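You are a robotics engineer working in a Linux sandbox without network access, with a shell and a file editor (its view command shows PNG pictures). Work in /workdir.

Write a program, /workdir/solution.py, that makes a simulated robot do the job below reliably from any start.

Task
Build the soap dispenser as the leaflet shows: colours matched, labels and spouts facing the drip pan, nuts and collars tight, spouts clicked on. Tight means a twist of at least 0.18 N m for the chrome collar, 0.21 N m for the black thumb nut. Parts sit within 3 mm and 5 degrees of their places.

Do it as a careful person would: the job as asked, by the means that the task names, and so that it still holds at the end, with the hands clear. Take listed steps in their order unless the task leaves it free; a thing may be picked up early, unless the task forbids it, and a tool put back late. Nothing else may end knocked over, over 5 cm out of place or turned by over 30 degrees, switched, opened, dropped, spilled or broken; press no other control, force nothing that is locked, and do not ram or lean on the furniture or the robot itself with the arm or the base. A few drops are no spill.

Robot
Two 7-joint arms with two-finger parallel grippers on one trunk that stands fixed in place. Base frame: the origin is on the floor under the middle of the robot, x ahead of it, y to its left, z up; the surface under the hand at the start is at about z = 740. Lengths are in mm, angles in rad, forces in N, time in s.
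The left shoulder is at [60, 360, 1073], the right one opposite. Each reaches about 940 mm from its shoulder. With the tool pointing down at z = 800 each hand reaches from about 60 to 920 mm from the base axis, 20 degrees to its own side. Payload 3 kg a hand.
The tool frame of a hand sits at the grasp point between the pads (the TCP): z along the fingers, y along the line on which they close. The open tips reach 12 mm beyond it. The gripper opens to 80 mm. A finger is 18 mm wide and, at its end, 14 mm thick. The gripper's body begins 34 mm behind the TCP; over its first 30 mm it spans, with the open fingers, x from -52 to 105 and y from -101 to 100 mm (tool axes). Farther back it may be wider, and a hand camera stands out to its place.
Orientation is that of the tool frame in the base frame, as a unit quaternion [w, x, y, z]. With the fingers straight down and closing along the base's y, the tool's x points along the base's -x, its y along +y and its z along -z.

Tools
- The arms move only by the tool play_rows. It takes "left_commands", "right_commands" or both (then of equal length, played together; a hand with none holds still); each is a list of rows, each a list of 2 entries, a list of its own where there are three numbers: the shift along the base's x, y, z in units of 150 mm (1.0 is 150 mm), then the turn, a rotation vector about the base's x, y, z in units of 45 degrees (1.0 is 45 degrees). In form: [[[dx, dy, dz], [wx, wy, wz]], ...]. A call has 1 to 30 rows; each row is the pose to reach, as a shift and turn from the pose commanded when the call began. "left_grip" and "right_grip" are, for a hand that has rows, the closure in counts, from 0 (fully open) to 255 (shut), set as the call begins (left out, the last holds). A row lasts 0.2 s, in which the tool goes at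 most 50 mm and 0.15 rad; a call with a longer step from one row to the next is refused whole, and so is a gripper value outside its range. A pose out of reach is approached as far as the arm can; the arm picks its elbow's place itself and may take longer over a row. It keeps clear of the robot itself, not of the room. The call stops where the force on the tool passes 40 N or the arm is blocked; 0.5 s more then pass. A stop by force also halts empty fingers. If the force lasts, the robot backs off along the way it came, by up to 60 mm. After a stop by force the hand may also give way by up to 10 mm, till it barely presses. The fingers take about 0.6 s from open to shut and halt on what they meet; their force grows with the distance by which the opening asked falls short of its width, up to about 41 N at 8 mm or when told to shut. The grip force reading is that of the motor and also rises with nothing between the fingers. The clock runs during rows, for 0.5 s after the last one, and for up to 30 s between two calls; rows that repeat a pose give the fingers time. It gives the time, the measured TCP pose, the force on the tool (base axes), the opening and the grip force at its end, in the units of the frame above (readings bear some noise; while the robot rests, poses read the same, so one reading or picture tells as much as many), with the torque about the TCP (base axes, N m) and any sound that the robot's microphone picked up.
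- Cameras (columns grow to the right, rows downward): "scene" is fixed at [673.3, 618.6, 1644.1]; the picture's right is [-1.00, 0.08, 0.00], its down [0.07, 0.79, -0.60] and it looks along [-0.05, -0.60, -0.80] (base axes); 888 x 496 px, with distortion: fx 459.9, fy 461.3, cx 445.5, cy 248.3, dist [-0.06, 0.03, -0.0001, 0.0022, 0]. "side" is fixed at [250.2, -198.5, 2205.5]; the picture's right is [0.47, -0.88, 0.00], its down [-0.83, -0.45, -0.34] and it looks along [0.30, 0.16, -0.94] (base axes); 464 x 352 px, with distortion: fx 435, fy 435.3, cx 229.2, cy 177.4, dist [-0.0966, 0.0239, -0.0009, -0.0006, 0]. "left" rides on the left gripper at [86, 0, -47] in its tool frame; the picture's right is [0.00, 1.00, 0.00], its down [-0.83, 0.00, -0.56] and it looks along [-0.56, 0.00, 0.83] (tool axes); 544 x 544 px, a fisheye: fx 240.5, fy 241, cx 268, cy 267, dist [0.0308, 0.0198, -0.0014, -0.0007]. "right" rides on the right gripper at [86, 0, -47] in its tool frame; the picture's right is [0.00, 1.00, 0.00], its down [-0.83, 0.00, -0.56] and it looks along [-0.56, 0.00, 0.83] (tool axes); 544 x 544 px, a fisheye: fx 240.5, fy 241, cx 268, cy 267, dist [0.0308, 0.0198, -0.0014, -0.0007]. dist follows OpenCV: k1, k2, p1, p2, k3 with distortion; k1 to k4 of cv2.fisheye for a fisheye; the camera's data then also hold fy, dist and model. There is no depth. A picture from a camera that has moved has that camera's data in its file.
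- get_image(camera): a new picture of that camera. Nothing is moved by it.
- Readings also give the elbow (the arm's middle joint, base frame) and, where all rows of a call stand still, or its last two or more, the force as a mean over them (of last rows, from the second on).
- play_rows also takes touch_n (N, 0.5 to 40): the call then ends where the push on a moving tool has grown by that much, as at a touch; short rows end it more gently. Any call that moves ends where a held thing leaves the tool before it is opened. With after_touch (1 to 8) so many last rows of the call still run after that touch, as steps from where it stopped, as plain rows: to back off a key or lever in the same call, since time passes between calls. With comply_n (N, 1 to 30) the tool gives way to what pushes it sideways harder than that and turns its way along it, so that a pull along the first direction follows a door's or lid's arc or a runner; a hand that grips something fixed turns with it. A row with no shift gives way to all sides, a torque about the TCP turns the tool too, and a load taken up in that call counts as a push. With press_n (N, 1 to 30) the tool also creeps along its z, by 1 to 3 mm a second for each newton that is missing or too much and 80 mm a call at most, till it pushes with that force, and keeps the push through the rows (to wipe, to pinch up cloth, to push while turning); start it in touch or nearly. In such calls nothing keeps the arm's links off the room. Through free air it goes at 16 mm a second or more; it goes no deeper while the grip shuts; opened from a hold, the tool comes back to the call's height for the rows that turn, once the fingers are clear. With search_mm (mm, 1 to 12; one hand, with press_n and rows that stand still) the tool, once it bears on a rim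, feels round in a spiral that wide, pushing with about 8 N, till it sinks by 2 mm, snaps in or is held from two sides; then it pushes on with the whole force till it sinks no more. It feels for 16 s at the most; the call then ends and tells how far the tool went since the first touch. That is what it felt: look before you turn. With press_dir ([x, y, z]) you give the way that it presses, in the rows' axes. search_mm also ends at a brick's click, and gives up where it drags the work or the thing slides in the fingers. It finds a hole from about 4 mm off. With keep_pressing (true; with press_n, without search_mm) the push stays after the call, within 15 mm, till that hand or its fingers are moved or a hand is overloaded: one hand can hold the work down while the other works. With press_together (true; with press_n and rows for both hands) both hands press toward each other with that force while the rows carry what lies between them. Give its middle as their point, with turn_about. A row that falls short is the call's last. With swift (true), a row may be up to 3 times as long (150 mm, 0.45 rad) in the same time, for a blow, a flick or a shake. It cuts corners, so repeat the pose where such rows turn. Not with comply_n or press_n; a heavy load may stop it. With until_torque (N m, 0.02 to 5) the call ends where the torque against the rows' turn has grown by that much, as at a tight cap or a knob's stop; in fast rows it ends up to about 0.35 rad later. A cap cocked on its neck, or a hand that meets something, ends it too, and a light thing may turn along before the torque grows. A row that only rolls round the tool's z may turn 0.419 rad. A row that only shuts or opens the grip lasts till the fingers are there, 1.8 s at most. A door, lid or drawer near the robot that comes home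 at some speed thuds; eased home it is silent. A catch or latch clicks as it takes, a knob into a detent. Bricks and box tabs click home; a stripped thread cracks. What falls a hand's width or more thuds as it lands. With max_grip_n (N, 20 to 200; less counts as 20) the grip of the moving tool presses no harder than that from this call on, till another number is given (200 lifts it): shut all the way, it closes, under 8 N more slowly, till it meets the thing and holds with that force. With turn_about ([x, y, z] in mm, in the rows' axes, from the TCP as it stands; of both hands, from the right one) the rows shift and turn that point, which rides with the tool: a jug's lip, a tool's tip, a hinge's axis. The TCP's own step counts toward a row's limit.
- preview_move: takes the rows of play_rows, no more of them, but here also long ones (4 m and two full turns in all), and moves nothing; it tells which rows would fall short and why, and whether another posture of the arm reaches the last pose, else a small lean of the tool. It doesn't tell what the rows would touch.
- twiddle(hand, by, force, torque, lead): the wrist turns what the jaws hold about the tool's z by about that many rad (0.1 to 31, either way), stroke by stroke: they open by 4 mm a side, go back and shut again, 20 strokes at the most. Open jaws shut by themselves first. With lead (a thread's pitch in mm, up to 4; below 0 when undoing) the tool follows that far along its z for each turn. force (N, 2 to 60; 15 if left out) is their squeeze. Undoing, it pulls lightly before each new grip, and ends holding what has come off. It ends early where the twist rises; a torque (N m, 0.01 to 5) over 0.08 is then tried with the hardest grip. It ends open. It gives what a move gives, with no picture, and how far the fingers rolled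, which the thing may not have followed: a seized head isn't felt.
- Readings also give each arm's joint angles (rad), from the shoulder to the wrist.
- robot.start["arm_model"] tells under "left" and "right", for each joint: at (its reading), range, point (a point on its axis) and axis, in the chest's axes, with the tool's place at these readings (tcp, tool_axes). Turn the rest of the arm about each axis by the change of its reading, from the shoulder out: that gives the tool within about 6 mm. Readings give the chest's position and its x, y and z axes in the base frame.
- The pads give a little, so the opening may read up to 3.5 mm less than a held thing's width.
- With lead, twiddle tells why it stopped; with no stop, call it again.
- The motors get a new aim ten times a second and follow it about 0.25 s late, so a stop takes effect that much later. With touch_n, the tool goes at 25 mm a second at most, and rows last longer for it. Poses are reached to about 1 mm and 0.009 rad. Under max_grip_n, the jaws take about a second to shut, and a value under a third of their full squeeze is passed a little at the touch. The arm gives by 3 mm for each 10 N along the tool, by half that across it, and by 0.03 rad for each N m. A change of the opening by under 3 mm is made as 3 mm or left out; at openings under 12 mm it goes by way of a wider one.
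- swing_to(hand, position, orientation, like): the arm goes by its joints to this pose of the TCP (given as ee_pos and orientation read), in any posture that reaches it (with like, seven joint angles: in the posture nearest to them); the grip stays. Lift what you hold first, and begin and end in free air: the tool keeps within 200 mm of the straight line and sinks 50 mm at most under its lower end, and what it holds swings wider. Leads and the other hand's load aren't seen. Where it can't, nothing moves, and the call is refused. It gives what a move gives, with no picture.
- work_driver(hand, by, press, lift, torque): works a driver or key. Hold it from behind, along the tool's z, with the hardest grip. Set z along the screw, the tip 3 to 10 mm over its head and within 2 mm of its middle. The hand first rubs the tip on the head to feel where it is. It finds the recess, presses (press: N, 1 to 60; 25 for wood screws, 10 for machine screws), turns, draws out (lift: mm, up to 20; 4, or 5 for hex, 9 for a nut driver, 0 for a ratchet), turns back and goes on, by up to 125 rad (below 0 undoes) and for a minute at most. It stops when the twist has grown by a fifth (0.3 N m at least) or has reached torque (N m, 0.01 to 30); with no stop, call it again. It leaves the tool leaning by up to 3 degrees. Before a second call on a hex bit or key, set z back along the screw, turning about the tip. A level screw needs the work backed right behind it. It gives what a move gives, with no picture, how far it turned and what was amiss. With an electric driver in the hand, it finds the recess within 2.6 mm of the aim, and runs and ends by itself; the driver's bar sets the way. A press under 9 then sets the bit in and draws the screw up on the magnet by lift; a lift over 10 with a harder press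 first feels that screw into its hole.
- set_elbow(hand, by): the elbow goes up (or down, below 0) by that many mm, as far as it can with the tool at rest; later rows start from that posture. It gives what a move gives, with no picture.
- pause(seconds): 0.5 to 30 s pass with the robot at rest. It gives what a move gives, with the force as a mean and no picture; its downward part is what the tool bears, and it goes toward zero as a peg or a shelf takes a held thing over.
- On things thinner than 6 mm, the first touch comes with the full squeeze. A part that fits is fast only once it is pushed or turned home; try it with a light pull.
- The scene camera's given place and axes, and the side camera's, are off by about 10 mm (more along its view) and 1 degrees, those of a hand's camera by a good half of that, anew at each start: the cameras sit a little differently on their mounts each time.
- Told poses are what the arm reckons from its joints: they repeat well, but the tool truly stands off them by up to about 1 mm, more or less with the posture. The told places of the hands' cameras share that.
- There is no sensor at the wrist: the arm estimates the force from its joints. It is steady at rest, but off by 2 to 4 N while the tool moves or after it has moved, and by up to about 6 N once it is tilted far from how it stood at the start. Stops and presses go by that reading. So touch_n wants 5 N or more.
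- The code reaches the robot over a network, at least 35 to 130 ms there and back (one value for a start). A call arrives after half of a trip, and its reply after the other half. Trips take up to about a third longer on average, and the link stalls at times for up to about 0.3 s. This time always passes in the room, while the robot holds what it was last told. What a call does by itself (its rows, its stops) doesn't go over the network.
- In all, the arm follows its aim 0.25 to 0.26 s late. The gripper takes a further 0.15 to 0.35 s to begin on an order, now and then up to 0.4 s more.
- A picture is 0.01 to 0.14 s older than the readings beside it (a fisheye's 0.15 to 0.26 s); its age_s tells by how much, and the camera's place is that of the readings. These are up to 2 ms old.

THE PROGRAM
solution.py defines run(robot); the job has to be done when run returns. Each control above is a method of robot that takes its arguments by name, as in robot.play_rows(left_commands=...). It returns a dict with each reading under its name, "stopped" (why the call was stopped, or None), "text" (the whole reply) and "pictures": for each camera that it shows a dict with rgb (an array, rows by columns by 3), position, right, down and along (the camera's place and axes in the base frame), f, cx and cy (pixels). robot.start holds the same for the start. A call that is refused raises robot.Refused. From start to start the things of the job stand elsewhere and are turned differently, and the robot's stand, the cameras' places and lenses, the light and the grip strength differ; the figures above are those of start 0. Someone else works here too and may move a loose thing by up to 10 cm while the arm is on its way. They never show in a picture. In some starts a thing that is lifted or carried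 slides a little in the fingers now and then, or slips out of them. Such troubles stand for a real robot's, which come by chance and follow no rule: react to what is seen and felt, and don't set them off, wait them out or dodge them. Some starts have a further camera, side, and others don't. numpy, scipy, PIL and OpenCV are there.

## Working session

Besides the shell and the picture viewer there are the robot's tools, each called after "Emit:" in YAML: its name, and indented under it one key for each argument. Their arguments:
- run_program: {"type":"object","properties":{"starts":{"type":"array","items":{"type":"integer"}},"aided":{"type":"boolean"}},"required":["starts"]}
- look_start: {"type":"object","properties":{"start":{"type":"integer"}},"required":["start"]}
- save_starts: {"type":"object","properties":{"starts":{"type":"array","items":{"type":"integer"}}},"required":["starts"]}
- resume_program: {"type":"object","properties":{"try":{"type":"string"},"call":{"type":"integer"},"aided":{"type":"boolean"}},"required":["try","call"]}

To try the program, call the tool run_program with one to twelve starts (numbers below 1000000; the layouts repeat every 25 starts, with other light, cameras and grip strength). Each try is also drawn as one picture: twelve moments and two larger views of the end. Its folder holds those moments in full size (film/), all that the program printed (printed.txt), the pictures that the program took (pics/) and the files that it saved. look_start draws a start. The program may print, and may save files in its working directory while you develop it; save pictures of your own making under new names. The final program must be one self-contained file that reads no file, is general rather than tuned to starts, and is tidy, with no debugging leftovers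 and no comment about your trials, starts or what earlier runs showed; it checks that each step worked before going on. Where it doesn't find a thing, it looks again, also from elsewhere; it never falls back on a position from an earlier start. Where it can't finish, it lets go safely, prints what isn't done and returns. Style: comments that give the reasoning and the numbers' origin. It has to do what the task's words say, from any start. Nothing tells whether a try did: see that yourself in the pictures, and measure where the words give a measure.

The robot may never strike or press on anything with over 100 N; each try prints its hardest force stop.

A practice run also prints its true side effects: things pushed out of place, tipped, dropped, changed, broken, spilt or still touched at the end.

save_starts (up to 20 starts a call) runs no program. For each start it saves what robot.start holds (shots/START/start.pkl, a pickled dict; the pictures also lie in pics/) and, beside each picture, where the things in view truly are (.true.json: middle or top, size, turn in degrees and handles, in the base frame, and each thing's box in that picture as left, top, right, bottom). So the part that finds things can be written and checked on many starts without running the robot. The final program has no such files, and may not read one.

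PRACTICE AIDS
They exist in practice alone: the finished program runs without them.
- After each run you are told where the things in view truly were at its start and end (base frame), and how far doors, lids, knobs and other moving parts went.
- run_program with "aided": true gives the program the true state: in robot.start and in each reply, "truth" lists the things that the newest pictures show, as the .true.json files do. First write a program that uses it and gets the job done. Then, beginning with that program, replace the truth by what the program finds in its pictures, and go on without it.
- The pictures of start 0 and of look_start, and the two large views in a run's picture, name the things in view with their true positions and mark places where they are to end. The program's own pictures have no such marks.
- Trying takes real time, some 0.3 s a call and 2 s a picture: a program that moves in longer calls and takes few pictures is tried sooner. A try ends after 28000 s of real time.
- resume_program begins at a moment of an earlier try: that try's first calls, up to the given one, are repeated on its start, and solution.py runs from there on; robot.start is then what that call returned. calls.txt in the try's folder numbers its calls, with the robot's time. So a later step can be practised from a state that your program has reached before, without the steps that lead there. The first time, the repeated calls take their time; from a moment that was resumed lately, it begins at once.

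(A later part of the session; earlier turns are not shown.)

```bash
cd /workdir && cat src/60_job.py
```

```text
# --------------------------------------------------------------------------------------------
# The job.
# --------------------------------------------------------------------------------------------

TOUCH = 6.0                  # N: over the 4 N by which the force reading errs in a move


class Job(Scout):
    def steps(self):
        """Give each part its place. Returns the parts in the leaflet's order."""
        w = self.world
        by_side = lambda parts: sorted(parts, key=lambda part: 0 if part.T is None else -part.T[1, 3])
        steps = [(w.pan, w.base, (-70, 0, 0.6)), (w.grid, w.pan, (0, 0, 3.2)),
                 *((tile, w.base, (-35, tile.y, 0)) for tile in w.tiles),
                 *((flask, w.base, (0, flask.y, 0)) for flask in w.flasks), (w.bar, w.base, (0, 0, 90.5)),
                 *((nut, w.base, (0, y, 95.5)) for nut, y in zip(by_side(w.nuts), (POSTS, -POSTS))),
                 *((part, flask, (0, 0, z)) for parts, z in ((by_side(w.pumps), 111), (by_side(w.collars), 99), (w.spouts, 131))
                   for part, flask in zip(parts, w.flasks))]
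        for part, host, offset in steps:
            part.host, part.on_host = host, shift(offset)
        return [part for part, _, _ in steps]

    def build(self):
        world = self.world
        self.begin()
        if self.missing():                 # what stands where isn't known could be knocked over
            self.search_table(self.survey())
        self.find(world.base)
        world.base.placed = True
        order = self.steps()
        # The step that is due is always the first one not done, so what gets knocked out is put back.
        for _ in range(len(order) + 6):
            to_come = [part for part in order if not part.done]
            if to_come:
                self.bring(to_come[0], to_come)
            else:
                self.review(world.base.middle)
                if all(part.done for part in order):
                    return

    def bring(self, part, to_come=(), away=()):
        """Put a part in its place and make it fast, in as many moves as that takes. Given points
        to keep away from, only set it aside."""
        troubles = []
        for _ in range(20):
            try:
                if self.advance(part, to_come, away):
                    return
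            except (Trouble, self.robot.Refused) as trouble:
                print(f"{part.name}: {trouble}")
                self.let_go()
                troubles.append(type(trouble))
                if len(troubles) == 8 or troubles.count(Missing) == 3:
                    break
        raise Trouble(f"the {part.name} could not be put in its place")

    def advance(self, part, to_come, away):
        """Do the next thing that a part needs. Returns whether that was the last for now."""
        if not len(away) and not part.host.placed:               # that has to be put right first
            return True
        self.find(part)
        if not part.inspected and not part.placed and (part.misses or not part.upright):
            self.inspect(part)
        if part.faces is not None and not len(away):
            self.look_for_label(part)
        # A part that only fell into its place may be caught just over it: it is put in anew.
        part.placed = part.placed or (part.fitted and part.sits)
        if part.placed and part.thread and not part.tight:
            self.tighten(part)
        if part.done:
            return True
        if part.placed:                    # a spout that came loose or points askew is put on anew
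            part.placed, part.fitted, part.leeway = False, False, min(part.leeway + 0.5, 4.5)
        if part.kind.name in ("flask", "pump"):                  # these are what gets in the hand's way
            self.make_room(to_come)
        # What leans is set on its foot first, and so is a part whose label is still hidden.
        move = self.next_move(part, len(away) or part.faces is not None or (part.kind.stands and not part.upright), away)
        if not move:
            return False
        try:
            if not self.approach(part, move):
                return False
            self.pick(part, move)
            if move.final:
                self.rake(move.arm, to_come)
                self.fit_in(part, move)
            else:
                self.set_down(move.arm, move.to)
        except (Trouble, self.robot.Refused) as trouble:
            if not isinstance(trouble, Slip):                    # another grip may do better
                part.misses.append(move.start @ move.grasp)
            raise
        return len(away) > 0 or part.done

    # ---- Making room

    def effort(self, part, *without):
        """How awkward it is to take a part where it is; infinite if it can't be done."""
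        return self.planner.take(part, self.world.relief(part, *without))[1].min()

    def make_room(self, to_come):
        """Set aside now what the hand could no longer get at when its turn comes."""
        for k, part in enumerate(to_come[1:], 1):
            if part.T is None and part.last is not None:
                self.review(place(part.last, part.kind.middle))
            if part.T is not None:
                with self.world.supposing({other: other.seat for other in to_come[:k]}):
                    shut_in = np.isinf(self.effort(part))
                if shut_in and np.isfinite(self.effort(part)):
                    self.bring(part, away=[part.middle])

    def next_move(self, part, aside, away):
        """A move for the part; a loose part that lies on it or is in the way is set aside first."""
        for other in self.world.loose(part):
            on_it = other.middle[2] > part.middle[2] and Relief(part.solids).at(other.middle) > 0
            if on_it and self.planner.plan(other, other.seat, True, [part.middle]):
                self.bring(other, away=[part.middle])
                return None
        move = self.planner.plan(part, part.seat, aside, away)
        if move:
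            return move
        gaps = {other: other.solids.distance(part.middle[None])[0] for other in self.world.loose(part)}
        near = [other for other in sorted(gaps, key=gaps.get)[:5] if gaps[other] < 125]
        # First its neighbours, alone or together; then what may take up the room to set it down in.
        for groups in ([[other] for other in near] + [near[:k] for k in range(2, len(near) + 1)],
                       [[other] for other in gaps if other not in near]):
            options = []
            for group in groups:
                with self.world.supposing(dict.fromkeys(group)):
                    if freed := self.planner.plan(part, part.seat, aside, away):
                        options.append((freed.cost + Planner.STAGE * len(group), freed.to, group))
            for _, to, group in sorted(options, key=lambda option: option[0]):
                needed = np.concatenate([place(T, part.kind.skin[::len(part.kind.skin) // 20]) for T in (part.T, to)])
                for other in group:
                    if self.planner.plan(other, other.seat, True, needed):
                        self.bring(other, away=needed)
                        return None
        if move := self.planner.extricate(part, away):
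            return move
        part.ghosts.append(part.middle)
        part.lose()
        raise Trouble("no hand can get at it")

    def rake(self, arm, to_come):
        """With a pump in hand, push out into the open what stands in too tight a nook for a hand."""
        world = self.world
        for part in world.loose() if arm.part in world.pumps else ():
            if part in to_come and part.kind.radius < 45 and np.isinf(self.effort(part, *world.loose())):
                for _ in range(6):
                    push = self.effort(part, *world.loose()) > 7 and self.planner.push(arm, part)
                    if not push:
                        break
                    self.travel(arm, raised(push[0], 35))
                    if self.lower(arm, push[0], 1.5) < 3:
                        arm.line(push[1], 5, touch_n=TOUCH)
                    arm.line(raised(arm.pose, 45), DESCENT, rest=2)
                    if not arm.holding:
                        raise Slip()
                    view = self.look(arm)
                    self.check_hold(arm, view)
                    self.inspect(part, [view])

    # ---- Taking

    def lower(self, arm, T, enough, step=5):
        """Go straight down towards a pose until a touch. Returns how far over it the hand ends. The
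        force reading can err by as much as a touch, so one that comes too early is tried again."""
        for _ in range(5):
            before = arm.pose[2, 3]
            stopped = arm.line(T, step, touch_n=TOUCH)
            short = arm.pose[2, 3] - T[2, 3]
            if arm.part and not arm.holding:
                raise Slip()
            if not stopped and short > 1.5:                      # it bears on something: ease off
                arm.play([raised(arm.pose, short - 0.5)])
            if not stopped or short <= enough or before - arm.pose[2, 3] < 0.8:
                break
        return short

    def approach(self, part, move):
        """Go over the part and look again. Returns whether the planned move still holds."""
        view = self.look(move.arm, raised(move.start @ move.grasp, HOVER), move.opening)
        # One picture tells distance and turn poorly; the earlier ones make up for that.
        T = self.world.refine(part, part.T, [view, *part.views], FLAT, CLOSE_UP)[1]
        if part.kind.fold == 0 and part.upright:                 # a round part keeps the turn it was given
            T = shift(T[:3, 3] - part.T[:3, 3]) @ part.T
        evidence, moved = self.world.evidence(part, T, [view]), part.off(T)
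        if not part.inspected and (evidence < 1.2 * part.kind.seen or moved > 3):
            self.inspect(part)
            return False
        if evidence < part.kind.seen:      # it was seen from close by a moment ago: the fingers hide it
            return True
        move.start, part.T = T @ inverse(part.T) @ move.start, T
        return moved < 3.5

    def pick(self, part, move):
        arm, tool = move.arm, move.start @ move.grasp
        arm.width, rise = move.width, self.planner.rise(part, part.T, self.world.relief(part)) + 10
        arm.line(raised(tool, HOVER - 8))
        blocked = self.lower(arm, tool, 1.5) > 2.5
        if not blocked:
            arm.grip(0, max_grip_n=200)
            if move.rough:                 # the pads square it up, which makes it narrower
                arm.width = min(arm.width, arm.gap + 1)
        if blocked or not arm.holding:
            gap = arm.gap
            arm.grip(move.opening)
            arm.line(raised(arm.pose, HOVER), DESCENT)
            part.ghosts.append(part.middle)
            part.lose()
            raise Trouble("the hand met something on its way down" if blocked else f"the jaws shut to {gap} mm, not {move.width}")
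        # The pads centre the part and square it up; along them it stays as it was seen.
        x, _, z, _, tip, _ = unscrew(inverse(arm.pose) @ tool)
        arm.part, arm.hold, arm.origin = part, screw(np.array([x, 0, z, 0, tip, 0])) @ inverse(move.grasp), move.start
        if part in self.world.spouts and apart(move.start, part.seat)[0] < 5:
            arm.roll(12, 6, -90)           # a twist as it rises by 3 mm undoes its click; a pull could lift the base
        part.last, part.T, part.turned, part.ghosts = part.T, None, 0.0, []
        part.fitted = part.felt = part.tight = False
        arm.line(raised(arm.pose, rise), DESCENT)
        if not arm.holding:
            raise Slip()

    # ---- Putting

    def check_hold(self, arm, view):
        """A part may have slid down or tipped between the pads; held by its round body or neck, a
        spout or a flask may also have swivelled."""
        part, T = arm.part, arm.pose @ arm.hold
        closing = arm.pose[:3, 1]
        axes = np.transpose([unit(np.cross(closing, Z)), closing, unit(np.cross(np.cross(closing, Z), closing))])
        swivel = 12 * (part.kind.name in ("spout", "flask") and arm.width < 30)
        how = [view], (0.7, 0.3, 4, 0.3, 5, 0.5), CLOSE_UP, pose(arm.pose[:3, 3], axes)
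        # One fit follows a slide of some 3 mm; after 16 mm little is left between the pads.
        fits = [self.world.refine_swivelled(part, raised(T, -slide), swivel, *how) for slide in range(0, 17, 4)]
        evidence, seen = max(fits, key=lambda result: result[0] - 0.04 * (result is not fits[0]))
        with self.world.supposing({part: T}):
            if part.off(seen) > 1.5 and evidence > max(self.world.evidence(part, T, [view]) + 0.1, part.kind.seen):
                arm.hold = inverse(arm.pose) @ seen

    def check_host(self, part, view):
        """Whether the place for a part is still about where it was. One picture doesn't tell the
        base's place better than several did; a flask or the pan has play, and is fitted anew."""
        world = self.world
        evidence, T = world.refine_base([view])
        moved = np.linalg.norm(place(T @ inverse(world.base.T), part.seat[:3, 3]) - part.seat[:3, 3])
        if part.host is not world.base:
            sign, T = world.refine(part.host, part.host.T, [view], (1, 1, 0.1, 0.1, 0.1, 1))
            world.move(part.host, T if sign > part.host.kind.seen else part.host.T)
        return evidence > 0.15 and moved < 7

    def release(self, arm):
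        """Open and rise straight. The part is taken to be where the hand held it."""
        part, T = arm.part, arm.pose @ arm.hold
        arm.grip(min(max(arm.width + 12, 13), 80))
        arm.part, part.T, part.views, part.inspected = None, T, [], False
        arm.line(arm.drawn_in(raised(arm.pose, HOVER)), DESCENT, rest=2)

    def set_down(self, arm, T):
        part = arm.part
        rise = self.planner.rise(part, T, self.world.relief()) + 20
        self.check_hold(arm, self.look(arm, raised(T @ inverse(arm.hold), rise)))
        tool = T @ inverse(arm.hold)
        arm.line(raised(tool, rise - 3))
        if abs(T[2, 2]) > 0.99 and not part.kind.stands:         # into a holder
            self.insert(arm, tool)
        else:
            self.lower(arm, raised(tool, -7), 10)
        self.release(arm)
        fallen = part.kind.levelled(part.T)                      # let go of on its edge, it falls onto its nearest side
        part.T = raised(fallen, place(T, part.kind.skin)[:, 2].min() - place(fallen, part.kind.skin)[:, 2].min())

    def insert(self, arm, tool):
        """Lower a part into its place; where it catches on the rim, feel or tap round the spot. It
        is in once it is well under the rim: it may have slid down a few mm in the fingers."""
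        kind = arm.part.kind
        self.lower(arm, raised(tool, kind.entry + 3), 1)
        taps = [(0, 0)] + [(radius, 180 + 60 * k + 30 * ring) for ring, radius in enumerate((1.1, 2.2)) for k in range(6)]
        for radius, towards in taps:
            aim = shift(radius * leaning(90, towards)) @ tool
            if radius:
                arm.play([raised(arm.pose, 3), raised(aim, arm.pose[2, 3] + 3 - aim[2, 3])])
            # A pan or a grid that catches at one end tips in the fingers, which then get within 2 or 4.5 mm.
            over, allowed = self.lower(arm, raised(aim, -7), 9, 3) - 7, {"pan": 1.5, "grid": 3, "bar": 5}.get(kind.name, min(kind.entry / 2, 10))
            # Feeling round bears on the rim all the while, so it is only for small parts that go onto the base itself.
            if not radius and allowed <= over < kind.entry + 5 and kind.name in ("tile", "nut"):
                arm.play([raised(arm.pose, 1)])
                arm.part.felt = True
                if arm.feel():
                    allowed = kind.entry - 1
                over = arm.pose[2, 3] - tool[2, 3]
            if over < allowed and arm.holding:
                return True
        return False

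    def snap(self, arm, tool):
        """Put a spout on its stem and push it home. That takes about 12 N, by which the arm gives some 7 mm."""
        arm.heard = ""
        if self.insert(arm, tool):
            home = raised(arm.pose, tool[2, 3] - arm.pose[2, 3])
            for deep in (raised(home, -8), raised(home, -12)):
                if not arm.clicked:
                    arm.play(between(arm.pose, deep, 3) + [deep] + between(deep, home, 6), touch_n=24)
        return arm.clicked

    def fit_in(self, part, move):
        arm, spin = move.arm, inverse(part.seat) @ move.to
        rise = self.planner.rise(part, part.seat, self.world.relief()) + 18
        view = self.look(arm, raised(part.seat @ spin @ inverse(arm.hold), rise))
        self.check_hold(arm, view)
        with self.world.supposing({part: arm.pose @ arm.hold}):                  # it hides what is behind it
            as_known = self.check_host(part, view)
        if as_known or part.retried:
            tool = part.seat @ spin @ inverse(arm.hold)
            arm.line(raised(tool, rise - 4))
            if self.snap(arm, tool) if part in self.world.spouts else self.insert(arm, tool):
                self.release(arm)
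                part.fitted, part.tight = True, part in self.world.spouts and arm.clicked
                return self.verify(part, [self.look(arm)])
            arm.line(raised(tool, rise), DESCENT)
        self.let_go()
        self.measure_hosts(part)
        part.retried = True
        raise Trouble("it does not go in" if as_known else "its place is not as it was seen before")

    def verify(self, part, views):
        """See that a part sits in its place: from over it and, where that leaves a doubt, from all round."""
        world, part.T = self.world, part.seat
        evidence, T = world.refine_swivelled(part, part.seat, 9 * (part in world.spouts), views, SNUG)
        if evidence < part.kind.seen or part.felt or part in (world.pan, world.grid):
            views = self.close_ups(part)
            self.confirm([world.base], views)
            evidence, T = world.refine_swivelled(part, part.seat, 60 * (part in world.spouts), views, SNUG)
            if self.perched(part, views) | self.perched(part.host, views):
                raise Trouble("it is caught on the rim")
        if evidence > 0.8 * part.kind.seen:
            part.T = T
        elif not part.tight:               # a click tells more than a poor picture
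            part.lose()
            raise Trouble("it does not sit in its place")
        if part.kind.label is not None:
            if world.label_shares(part, views)[0, 1] < 0.15:
                views = self.look_at_face(part, part.T)
            bare, weight = world.label_shares(part, views)[0]
            if weight > 0.08 and bare > 0.26 * weight:
                part.lose()
                raise Trouble("its label is not in front")
        part.placed = True

    def let_go(self):
        """After trouble: put back what is still held, and note what is not."""
        for arm in self.arms:
            part = arm.part
            if part and arm.holding:
                try:
                    self.set_down(arm, arm.origin)
                except (Trouble, self.robot.Refused) as trouble:
                    print(f"{part.name}: {trouble}")
            if arm.part:
                self.release(arm)
                part.lose()

    # ---- Screwing

    def stroke(self, arm, thread, most, torque):
        """Shut on a threaded part, turn it by up to so much, and let go. Returns how far the hand
        turned and whether the part held against the torque (N m), or None for no part."""
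        start, arm.width = arm.twist(arm.pose), thread.width
        # At this squeeze the pads slip at some 0.6 N m: well over what is asked, and no thread strips.
        arm.grip(0, max_grip_n=30)
        found = arm.holding
        held = found and bool(arm.roll(most, 20, thread.pitch, until_torque=torque))
        if held:                           # slowly on, till the pads slip
            arm.roll(30, 4, thread.pitch)
        turned = start - arm.twist(arm.pose)
        arm.grip(thread.width + 10)
        return (turned, held) if found else None

    def tighten(self, part):
        """Turn a nut or a collar, stroke by stroke, until it has held against the fingers four times."""
        thread = THREADS[part.kind.name]
        aim = tool_at(place(part.seat, (0, 0, thread.height - thread.sink)))
        arm = max(self.arms, key=lambda arm: arm.posture(aim)[0])
        first = arm.side * np.degrees(arm.last_joint.mean()) + 125
        tool = aim @ turn(Z, arm.twist(aim) - first)
        self.look(arm, arm.drawn_in(raised(tool, HOVER - 15)), thread.width + 12)
        found, held = self.lower(arm, tool, 1.5) < 2.5, 0
        while found and held < 4 and part.turned < thread.turn + 1500:
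            at = first - arm.twist(arm.pose)
            if at > 170:
                arm.roll(-at, 23, thread.pitch)
                at = 0
                if apart(arm.pose, tool)[0] > 0.8:
                    arm.play([tool])
            # The torque reading is rough: on the way down only a high one is heeded, and a stroke
            # that isn't stopped there shows that the stops before it meant nothing.
            torque = 0.35 if part.turned < thread.turn - 100 else thread.twist + 0.04
            if found := self.stroke(arm, thread, 240 - at, torque):
                part.turned += found[0]
                held = held + 1 if found[1] else held * (part.turned > thread.turn)
        # One that binds before its thread is run down is cocked, and is taken off again.
        part.tight = held == 4 and part.turned > 0.8 * thread.turn
        if found and not part.tight:
            for _ in range(2):             # a nut's turns are too many for one call
                by = np.radians(min(part.turned, thread.turn) / 2 + 45)
                self.readings.update(self.robot.twiddle(hand=arm.name, by=-by, lead=-thread.pitch))
            arm.grip(thread.width + 10)
            part.fitted = False
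        arm.line(arm.drawn_in(raised(arm.pose, HOVER - 15)), DESCENT)
        if not part.tight:
            part.lose()
            self.measure_hosts(part)
            raise Trouble("it does not run down its thread" if found else "the fingers do not find it on its thread")
        part.T = part.seat


def run(robot):
    cv2.setNumThreads(1)
    job = Job(robot)
    try:
        job.build()
    except (Trouble, robot.Refused) as trouble:
        print(f"Stopped: {trouble}.")
        job.let_go()
    for arm in job.arms:
        with contextlib.suppress(Trouble, robot.Refused):
            job.park(arm)
    undone = [part.name for part in job.world.parts if not part.done and part is not job.world.leaflet]
    print("Not done: " + ", ".join(undone) + "." if undone else "The dispenser is built.")
```

```bash
cd /workdir && cat src/34_world.py
```

```text
# --------------------------------------------------------------------------------------------
# The robot's picture of the bench: which part is where.
# --------------------------------------------------------------------------------------------

# Doubts for fit(), in mm and degrees along and about x, y and z.
FLAT = (6, 6, 0.1, 0.05, 0.05, 8)          # it lies flat and may only have slid
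FREE = (6, 6, 4, 6, 6, 8)
SNUG = (1.2, 1.2, 0.3, 0.3, 0.3, 1.5)      # it sits in its place, which leaves it a little play
CLOSE_UP = (9, 7, 5, 4, 3, 2, 1.5)         # reaches for fit(), in pixels, when the camera is near


class Part:
    def __init__(self, kind, colour=None, y=0.0):
        self.kind, self.shape, self.y = KINDS[kind], KINDS[kind].shape, y
        self.tone = colour or self.kind.tone
        self.name = f"{colour} {kind}" if colour else kind
        self.T = None                      # its pose; None while that isn't known
        self.last = None                   # where it was last known to be
        self.host = self.on_host = None    # the part that it goes on, and its place in that one's frame
        self.fitted = False                # whether the hand felt it go into its place
        self.felt = False                  # whether it had to feel round for that, which drags the base along
        self.placed = self.tight = False   # whether it was seen there, and is screwed or clicked fast
        self.thread = THREADS[kind].sink if kind in THREADS else 0.0
        self.turned = 0.0                  # how far it has been screwed on
        self.leeway = 3.0                  # of the 5 degrees that the task allows; the rest is for the eye's error
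        self.retried = False               # whether its place has been measured anew
        self.misses = []                   # tool poses with which something went wrong
        self.ghosts = []                   # places where the fingers did not find it
        self.lose()

    def lose(self):
        self.last, self.T, self.placed = self.last if self.T is None else self.T, None, False
        self.views = []                    # the pictures that its pose is from
        self.inspected = False             # whether those were taken from close by, from several sides
        # Until its label is found: for each place where that may be, what was seen there.
        self.faces = None if self.kind.label is None else np.zeros((4, 2))

    def find(self, T, views):
        """Of the poses with the same outline, the one is taken that is turned least from the last."""
        self.T, self.views = min(T @ self.kind.likes, key=lambda like: 0 if self.last is None else apart(like, self.last)[1]), views

    def off(self, T):
        """By how much a pose differs from the part's own, where that is most."""
        return np.linalg.norm(place(T, self.kind.skin) - place(self.T, self.kind.skin), axis=1).max()

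    @property
    def done(self):
        return self.placed and (self.tight and abs(self.yaw) < self.leeway if self.kind.name == "spout" else self.tight or not self.thread)

    @property
    def yaw(self):
        """How far it is turned from its place."""
        return wrap(self.kind.fold * heading((inverse(self.seat) @ self.T)[:3, 0])) / max(self.kind.fold, 1)

    @property
    def seat(self):
        """Its place; until it is tight, on top of its thread."""
        host = self.host.T if self.host.placed else self.host.seat
        if self.host.kind.name == "flask":                       # it may stand a little askew in its pocket
            host = pose(host[:3, 3], self.host.seat[:3, :3])
        return host @ self.on_host @ shift(0, 0, 0 if self.tight else self.thread)

    @property
    def sits(self):
        """Whether it is in its place as nearly as pictures tell; a thread may still be undone."""
        x, y, z = place(inverse(self.seat), self.T[:3, 3])
        return self.upright and np.hypot(x, y) < 2.5 and -2.5 - self.thread * (not self.tight) < z < 2.5 and abs(self.yaw) < 4 and self.faces is None

    @property
    def upright(self):
        return self.T[2, 2] > np.cos(np.radians(4))

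    @property
    def middle(self):
        return place(self.T, self.kind.middle)

    @property
    def solids(self):
        return self.shape.solids.at(self.T)


class World:
    def __init__(self):
        self.mat = types.SimpleNamespace(shape=mat_shape(), T=None)
        self.bench = bench_shape().solids
        self.leaflet, self.base, self.pan, self.grid, self.bar = map(Part, ("leaflet", "base", "pan", "grid", "bar"))
        self.tiles, self.flasks, self.spouts = ([Part(kind, colour, y) for colour, y in POCKETS.items()]
                                                for kind in ("tile", "flask", "spout"))
        self.pumps, self.collars = ([Part(kind) for _ in POCKETS] for kind in ("pump", "collar"))
        self.nuts = [Part("nut"), Part("nut")]
        # In the order in which they are looked for: what is easy to tell comes first.
        self.parts = [self.base, self.bar, self.leaflet, *self.tiles, *self.pumps, *self.flasks, self.pan,
                      self.grid, *self.spouts, *self.nuts, *self.collars]
        self.reliefs = {}

    def known(self, *without):
        return [part for part in self.parts if part.T is not None and part not in without]

    def solids(self, *without):
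        return sum((part.solids for part in self.known(*without)), self.bench.at(self.mat.T))

    @contextlib.contextmanager
    def supposing(self, poses):
        """For a while, take parts to be at other poses, or (None) not to be there at all."""
        before = {part: part.T for part in poses}
        for part in poses:
            part.T = poses[part]
        yield
        for part in poses:
            part.T = before[part]

    def loose(self, *without):
        return [part for part in self.known(self.leaflet, *without) if not part.placed]

    def holders(self, part):
        """The part's poses in the free holders for its kind."""
        poses = [self.mat.T @ shift(at) for at in HOLDERS.get(part.kind.name, ())]
        return [T for T in poses if all(np.linalg.norm(other.middle - place(T, part.kind.middle)) > 25 for other in self.known(part))]

    def locked(self, part):
        """Whether a part is held fast by a thread or a click, its own or that of a part over it."""
        over = {"flask": self.nuts, "bar": self.nuts, "pump": [collar for collar in self.collars if collar.host is part.host]}
        return any(other.tight for other in over.get(part.kind.name, [part]))

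    def relief(self, *without):
        """The relief of all that is known; that of the bench and the last one made are kept."""
        key = b"".join(part.T.tobytes() for part in self.known(*without))
        if self.reliefs.get("key") != key:
            if self.reliefs.get("mat") is not self.mat.T:
                self.reliefs.update(mat=self.mat.T, bench=Relief(self.bench.at(self.mat.T)).z)
            loose = sum((part.solids for part in self.known(*without)), Solids())
            self.reliefs.update(key=key, all=Relief(loose, self.reliefs["bench"]))
        return self.reliefs["all"]

    def ground(self, *without):
        """The height on which a thing may rest at given points: the relief without its slits and thin walls."""
        level = cv2.morphologyEx(self.relief(*without).z, cv2.MORPH_CLOSE, np.ones((9, 9)))
        level = cv2.morphologyEx(level, cv2.MORPH_OPEN, np.ones((11, 11)))
        return Relief(Solids(), np.maximum(level, TABLE)).at

    def best_views(self, part, T, views, count=6):
        """The views that show a part at this pose largest."""
        others, points = self.solids(part), place(T, part.shape.edges[::len(part.shape.edges) // 12 + 1, :3])
        worth = [(view.sees(points) & ~others.hide(points, view.eye, -1)).mean()
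                 / np.linalg.norm(points.mean(0) - view.eye) ** 2 for view in views]
        return [views[k] for k in np.argsort(worth)[::-1][:count] if worth[k] > 0.1 * max(worth)]

    def witness(self, part, T, views):
        """From 0 for no sign of a part at this pose to 1 for every edge in its place; and how much
        of its edges is in view, in points as seen from 200 mm."""
        others = self.solids(part)
        agreement, weight = np.sum([(0, 0)] + [view.evidence(part.shape, T, others, part.tone) for view in views], axis=0)
        return agreement / (weight + 3), weight

    def evidence(self, part, T, views):
        return self.witness(part, T, views)[0]

    def refine(self, part, T, views, doubt, reaches=(5, 4, 3, 2, 1.5), frame=None):
        """Fit a part from a guess some mm off. The doubts are about its middle, or in the given
        frame. Gives (evidence, pose)."""
        others = self.solids(part)
        if part.tone in HUES and doubt[0] > 3:                   # the edge of a colour is found from farther off
            T = fit(part.shape, T, views, others, doubt, shift(place(T, part.kind.middle)), (14, 10, 7), part.tone)
        T = fit(part.shape, T, views, others, doubt, shift(place(T, part.kind.middle)) if frame is None else frame, reaches)
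        return self.evidence(part, T, views), T

    def refine_swivelled(self, part, T, most, *arguments):
        """The same for a part that may have swivelled by up to so much, more than one fit can follow.
        A flask's outline tells its turn only faintly, so for it a swivel has to fit clearly better."""
        fits = {degrees: self.refine(part, T @ turn(Z, degrees), *arguments) for degrees in range(-most, most + 1, 3)}
        return fits[max(fits, key=lambda degrees: fits[degrees][0] - 0.04 * (degrees != 0 and part in self.flasks))]

    def refine_perched(self, part, views):
        """The pose of the pan or the grid if it is caught on the rim round its place, else None.
        It has then slid towards one end, which is some 5 mm up, and its middle is half of that."""
        guesses = [np.eye(4)] + [shift(0, end * y, 2.3) @ turn(X, end * 1.4) for end in (1, -1) for y in range(0, 19, 3)]
        evidence, T = max((self.refine(part, part.seat @ guess, views, FREE) for guess in guesses), key=lambda result: result[0])
        up = place(T, part.kind.middle)[2] - place(part.seat, part.kind.middle)[2]
        return T if evidence > 0.8 * part.kind.seen and up > 1.4 else None

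    def move(self, part, T):
        """Note that a part has moved, with all that sits on it."""
        for other in self.known():
            if other.placed and other.host is part:
                self.move(other, T @ inverse(part.T) @ other.T)
        part.T = T

    def refine_base(self, views):
        """Fit the base together with all that sits on it, which hides much of it. Gives (evidence, pose)."""
        whole, placed = Shape(), [part for part in self.known() if part.placed]
        for part in placed:
            whole.join(part.shape, inverse(self.base.T) @ part.T)
        others = self.solids(*placed)
        T = fit(whole, self.base.T, views, others, FLAT, reaches=CLOSE_UP)
        agreement, weight = np.sum([view.evidence(whole, T, others) for view in views], axis=0)
        return agreement / (weight + 3), T

    def label_shares(self, part, views):
        """For each place where a part's label may be: how much of it was seen bare, and at all."""
        shares, others = np.zeros((4, 2)), self.solids(part)
        for (k, face), view in itertools.product(enumerate(part.T @ part.kind.likes), views):
            points = place(face, part.kind.label)
            sight = view.eye - points.mean((0, 1))
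            square_on, uv, points = -face[:3, 0] @ unit(sight), view.project(points), points.reshape(-1, 3)
            weight = (view.sees(points) & ~others.hide(points, view.eye, 3)) * square_on * 200 ** 2 / (sight @ sight)
            if part.kind.name == "flask" and square_on > 0.25:
                shares[k] += np.mean(weight * sample(view.tones[part.tone], uv).ravel() / 255), weight.mean()
            elif part.kind.name == "tile" and weight.min() > 0.9:                # only close-ups show its letters
                # White letters make the colour's paleness go up and down along the row: by 0.045 or
                # more, against 0.02 on a bare face.
                rgb = sample(view.image, uv).mean(0)
                paleness = rgb.min(1) / (rgb.max(1) + 1)
                rough = np.std(paleness - ndimage.gaussian_filter1d(paleness, 3))
                shares[k] += weight.mean() * np.array([np.exp(-(rough / 0.027) ** 2), 1])
        return shares

    def find_label(self, part, views):
        """Turn a part's pose to put the label where it is likeliest. That is sure once the label is
        seen, or three of its four places are seen bare."""
        likes = part.kind.likes
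        bare, weight = (faces := part.faces + self.label_shares(part, views)).T
        # A label shows under a sixth of the flask's colour; a bare face, even with glare, over a quarter.
        share = np.where(weight > 0.08, bare / (weight + 1e-9), 0.23)
        turned = np.array([apart(part.T @ like, part.T if part.last is None else part.last)[1] for like in likes])
        best = likes[np.argmin(share + 1e-5 * turned)]
        part.T, part.faces = part.T @ best, faces[[np.abs(likes - best @ like).sum((1, 2)).argmin() for like in likes]]
        if share.min() < 0.2 or (share > 0.26).sum() == 3:
            part.faces = None

    def examine(self, part, T, views, ground):
        """Fit a part as lying flat and, on uneven ground, also as leaning. Gives (evidence, pose)."""
        skin, middle = place(T, part.kind.skin), place(T, part.kind.middle)
        heights = ground(middle + (skin - middle) * 1.2)
        heights = heights[heights < skin[:, 2].min() + 25]
        if not len(heights):
            return 0.0, T
        results = [self.refine_resting(part, shift(0, 0, z - skin[:, 2].min()) @ T, views, ground, FLAT)
                   for z in {np.percentile(heights, share, method="nearest") for share in (30, 70)}]
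        if np.ptp(heights) > 3:
            results.append(self.refine_resting(part, settle(part.kind, T, ground), views, ground))
        if part.last is not None and (self.relief(part).at(skin) - ground(skin)).max() > 3:      # it fell on thin walls
            results.append(self.refine_resting(part, settle(part.kind, T, self.relief(part).at), views, ground))
        return max(results, key=lambda result: result[0])

    def refine_resting(self, part, T, views, ground, doubt=FREE):
        """Fit a part that has to end on the ground, neither over nor in it, and leaning by under 50
        degrees. A fit that is free in all six ways has to do a little better than a flat one."""
        evidence, T = self.refine(part, T, views, doubt)
        skin, rest = place(T, part.kind.skin), part.kind.nearest_rest(T)
        under, lean = self.relief(part).at(skin, 1), angle_between(rest[2, :3], T[2, :3])
        if doubt is FREE and lean < 12 and np.ptp(under) < 1:    # there is nothing for it to lean on
            T = part.kind.levelled(T)
            return self.refine_resting(part, raised(T, under[0] - place(T, part.kind.skin)[:, 2].min()), views, ground, FLAT)
        floating, sunk = np.percentile(skin[:, 2] - under, 1), np.percentile(ground(skin, -3) - skin[:, 2], 98)
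        return evidence - 0.02 * (doubt is FREE) - 0.03 * max(floating - 2, 0) - 0.08 * max(sunk - 2, 0) - (lean > 50), T

    def polish(self, part, evidence, T, views, ground):
        """A fit can catch on the wrong edges: try again from around it while that helps."""
        for _ in range(3):
            rest = part.kind.nearest_rest(T)
            R, middle = T @ inverse(rest), place(T, part.kind.middle)
            along, across = np.ptp(place(rest, part.kind.skin), axis=0)[:2] / 12 + 4
            hops = [shift(k * along, 0, 0) for k in (1, -1)] + [shift(0, k * across, 0) for k in (1, -1)]
            if part.kind.looks or rest[2, 2] < 0.9:
                hops += [turn(Z, k * min(25, 800 / part.kind.radius)) for k in (1, -1)]
            if abs(rest[2, 2]) < 0.5:      # from above, the two ends of what lies look much alike
                hops.append(turn(Z, 180))
            level = shift(middle) @ swing(R[:3, 2], Z) @ pose(axes=R[:3, :3])
            results = [self.examine(part, level @ hop @ pose(axes=rest[:3, :3]) @ shift(-part.kind.middle), views, ground)
                       for hop in hops]
            if R[2, 2] < 0.99:
                results += [self.refine_resting(part, about(middle, turn(axis, k)) @ T, views, ground)
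                            for axis in (X, Y) for k in (0, 10, -10)]
            if part is self.bar:           # its sides and two of its holes also fit one hole further on
                results += [self.refine_resting(part, T @ shift(0, k * PITCH, 0), views, ground) for k in (1, -1)]
            best = max(results, key=lambda result: result[0])
            if best[0] < evidence + 0.015:
                break
            evidence, T = best
        return evidence, T

    def caught(self, part, views):
        """Fits for a part in a holder or, if it was last near there, in its own place; or caught on top of these."""
        entry, dropped = part.kind.entry, part.last is not None
        for T in self.holders(part) + ([part.seat] if dropped and part.host and part.host.placed else []):
            if (not dropped or np.linalg.norm((T - part.last)[:2, 3]) < 100) and (near := self.best_views(part, T, views)):
                for height, doubt in ((0, FLAT), (0, FREE), (entry / 2, FREE), (entry, FREE)):
                    evidence, fitted = self.refine(part, raised(T, height), near, doubt)
                    # An empty place has some edges like the part's own, so it takes more to count.
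                    yield evidence - 0.05 - 0.03 * (doubt is FREE), fitted, near

    def search(self, parts, views, low, high, strict=1.0):
        """Look for lost parts between two corners (x, y); those that are found get their pose."""
        ground = self.ground()
        flat = Layers(views, low, high, ground)
        # A part that leans on a step has its foot on the lower ground beside it.
        lowest = lambda cells: ndimage.minimum_filter(ground(cells), 29)
        stepped = Layers(views, low, high, lowest)
        aloft = Layers(views, low, high, lambda cells: TABLE + MAT + 12)
        by_a_step = np.ptp([f(flat.cells[..., 2], 15) for f in (ndimage.minimum_filter, ndimage.maximum_filter)], axis=0) > 3
        for part in parts:
            kind, results = part.kind, []

            def merit(result):
                evidence, T, _ = result
                return evidence - 0.06 * sum(np.linalg.norm(place(T, kind.middle) - ghost) < 8 for ghost in part.ghosts)

            def consider(layers, rest, count, fitter, allowed=True):
                span = 360 if rest[2, 2] ** 2 < 0.99 else 360 / kind.looks if kind.looks else 1
                # The turn between two tries moves the part's end by under two cells.
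                yaws = np.arange(0, span, min(200 / kind.radius, 12))
                seeds = [seed for seed in layers.find(part.shape, rest, yaws, part.tone, 14, allowed)
                         if not self.collides(part, seed[1], 0.12)]
                for score, T in seeds[:count]:
                    near = self.best_views(part, T, views)
                    if near and score > 0.4 * seeds[0][0]:
                        evidence, T = fitter(part, T, near, ground)
                        if not self.collides(part, T):
                            # It is likeliest upright, and not on top of something else.
                            perched = place(T, kind.skin)[:, 2].min() > TABLE + MAT + 3
                            results.append((evidence - 0.03 * (1 - T[2, 2]) - 0.12 * perched * (part.last is None), T, near))
                results.sort(key=merit, reverse=True)

            if part.last is not None and (near := self.best_views(part, part.last, views)):
                evidence, T = self.refine_resting(part, part.last, near, ground)
                results += [] if self.collides(part, T) else [(evidence, T, near)]
            for rest in kind.unheld:
                consider(flat, rest, 4 if rest[2, 2] > 0.9 else 2, self.examine)
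            if not results or merit(results[0]) < kind.seen + 0.15:
                if kind.radius < 45:
                    for degrees, axis in itertools.product((22, 44, 66), (X, -X, Y, -Y) if kind.looks else (X,)):
                        consider(stepped, kind.resting(turn(axis, degrees)), 2, self.refine_resting, by_a_step)
                else:                      # a long part may bridge two things as high as the base, or lean on one
                    rest = kind.unheld[-1]
                    for degrees in (0, -12, 12):
                        consider(aloft, about(place(rest, kind.middle), turn(X, degrees)) @ rest, 2, self.refine_resting)
                    consider(aloft, rest, 2, self.examine)
            if results and results[0][0] > 0.5 * kind.seen:
                results[0] = *self.polish(part, *results[0], ground), results[0][2]
            results += self.caught(part, views)
            if results and merit(best := max(results, key=merit)) > strict * kind.seen:
                part.find(*best[1:])

    def collides(self, part, T, share=0.04):
        """Whether more than a share of a part at this pose would be inside others, or it is off the table."""
        bench = self.bench.at(self.mat.T)
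        others = sum((other.solids for other in self.known(part)), bench.only(slice(2, None)))
        skin = place(T, part.kind.skin[::len(part.kind.skin) // 150 + 1])
        on_table = bench.only([0]).distance(np.r_[skin.mean(0)[:2], TABLE - 1][None])[0] < 0
        distance = others.distance(skin)
        middles = np.reshape([other.middle for other in self.known(part)], (-1, 3))
        swallows = (part.shape.solids.at(T).distance(middles) < -4).any()
        return not on_table or swallows or (distance < -1).mean() > share or (distance < 1).mean() > 0.4 + share

    def find_mat(self, views):
        """Roughly, as the place where a teal rectangle of its size fits best. Gives how well, up to 1."""
        cells = np.stack(np.meshgrid(np.arange(350, 1250, 5.0), np.arange(-950, 950, 5.0), [TABLE + MAT], indexing="ij"), -1)[:, :, 0]
        teal, total = np.zeros((2, *cells.shape[:2]), np.float32)
        for view in views:
            weight = view.sees(cells.reshape(-1, 3), 4).reshape(total.shape) * (400 / np.linalg.norm(cells - view.eye, axis=-1)) ** 4
            teal, total = teal + weight * sample(view.tones["teal"], view.project(cells)) / 255, total + weight
        teal, best = (teal / (total + 0.003)).astype(np.float32), 0
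        patch = np.stack(np.meshgrid(*[np.arange(-460, 461, 5.0)] * 2, [-1], indexing="ij"), -1).reshape(-1, 3)
        for yaw in range(-15, 16, 3):
            distance = self.mat.shape.solids.at(turn(Z, yaw)).distance(patch).reshape(185, 185)
            # Teal counts most just inside the rim, and against it just outside.
            pattern = np.where(distance < 0, 1 + 2 * (distance > -25), -3 * (distance < 25))
            score = cv2.filter2D(teal, -1, (pattern / pattern[distance < 0].sum()).astype(np.float32), borderType=cv2.BORDER_CONSTANT)
            if score.max() > best:
                best, self.mat.T = score.max(), shift(cells.reshape(-1, 3)[score.argmax()]) @ turn(Z, yaw)
        return best

    def find_leaflet(self, views):
        """Its print, slid down the slope to the table, falls on the line of its foot."""
        behind = place(self.mat.T, (260, 0, 80))
        views = [view for view in views if np.linalg.norm(view.project(behind) - view.centre) < 190]
        x, y, z = place(inverse(self.mat.T), triangulate(views)).T
        foot = x - (z + MAT) / np.tan(np.radians(60))
        keep = (foot > 150) & (foot < 300) & (z > 10) & (np.abs(y) < 400)
        if keep.sum() > 20:
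            slope, at_middle = siegelslopes(foot[keep], y[keep])
            middle = np.percentile(y[keep & (np.abs(foot - slope * y - at_middle) < 4)], [1, 99]).mean()
            self.leaflet.T = self.mat.T @ shift(at_middle + slope * middle, middle, -MAT) @ turn(Z, -np.degrees(np.arctan(slope)))


def settle(kind, T, ground):
    """Let a part down onto uneven ground: tip it, with its top kept in place, while its middle sinks."""
    skin = kind.skin[::len(kind.skin) // 400 + 1]
    top = place(T, kind.middle)
    top[2] = place(T, skin)[:, 2].max()
    for limit in (0.15, 0.15, 0.08, 0.03):
        points = place(T, skin)
        arm, room = points - points.mean(0), points[:, 2] - ground(points)
        keep = room > -12                  # what is higher than that stands beside it, not under it
        if not keep.any():
            break
        sink, *tip = linprog([1, 0, 0], -np.c_[room * 0 + 1, arm[:, 1], -arm[:, 0]][keep], room[keep],
                             bounds=[(None, None), (-limit, limit), (-limit, limit)]).x
        T = about(np.r_[top[:2], points[:, 2].mean()] if limit < 0.1 else top, screw(np.r_[0, 0, 0, tip, 0])) @ T
        T = shift(0, 0, points[:, 2].mean() + sink - place(T, skin)[:, 2].mean()) @ T
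    return T
```

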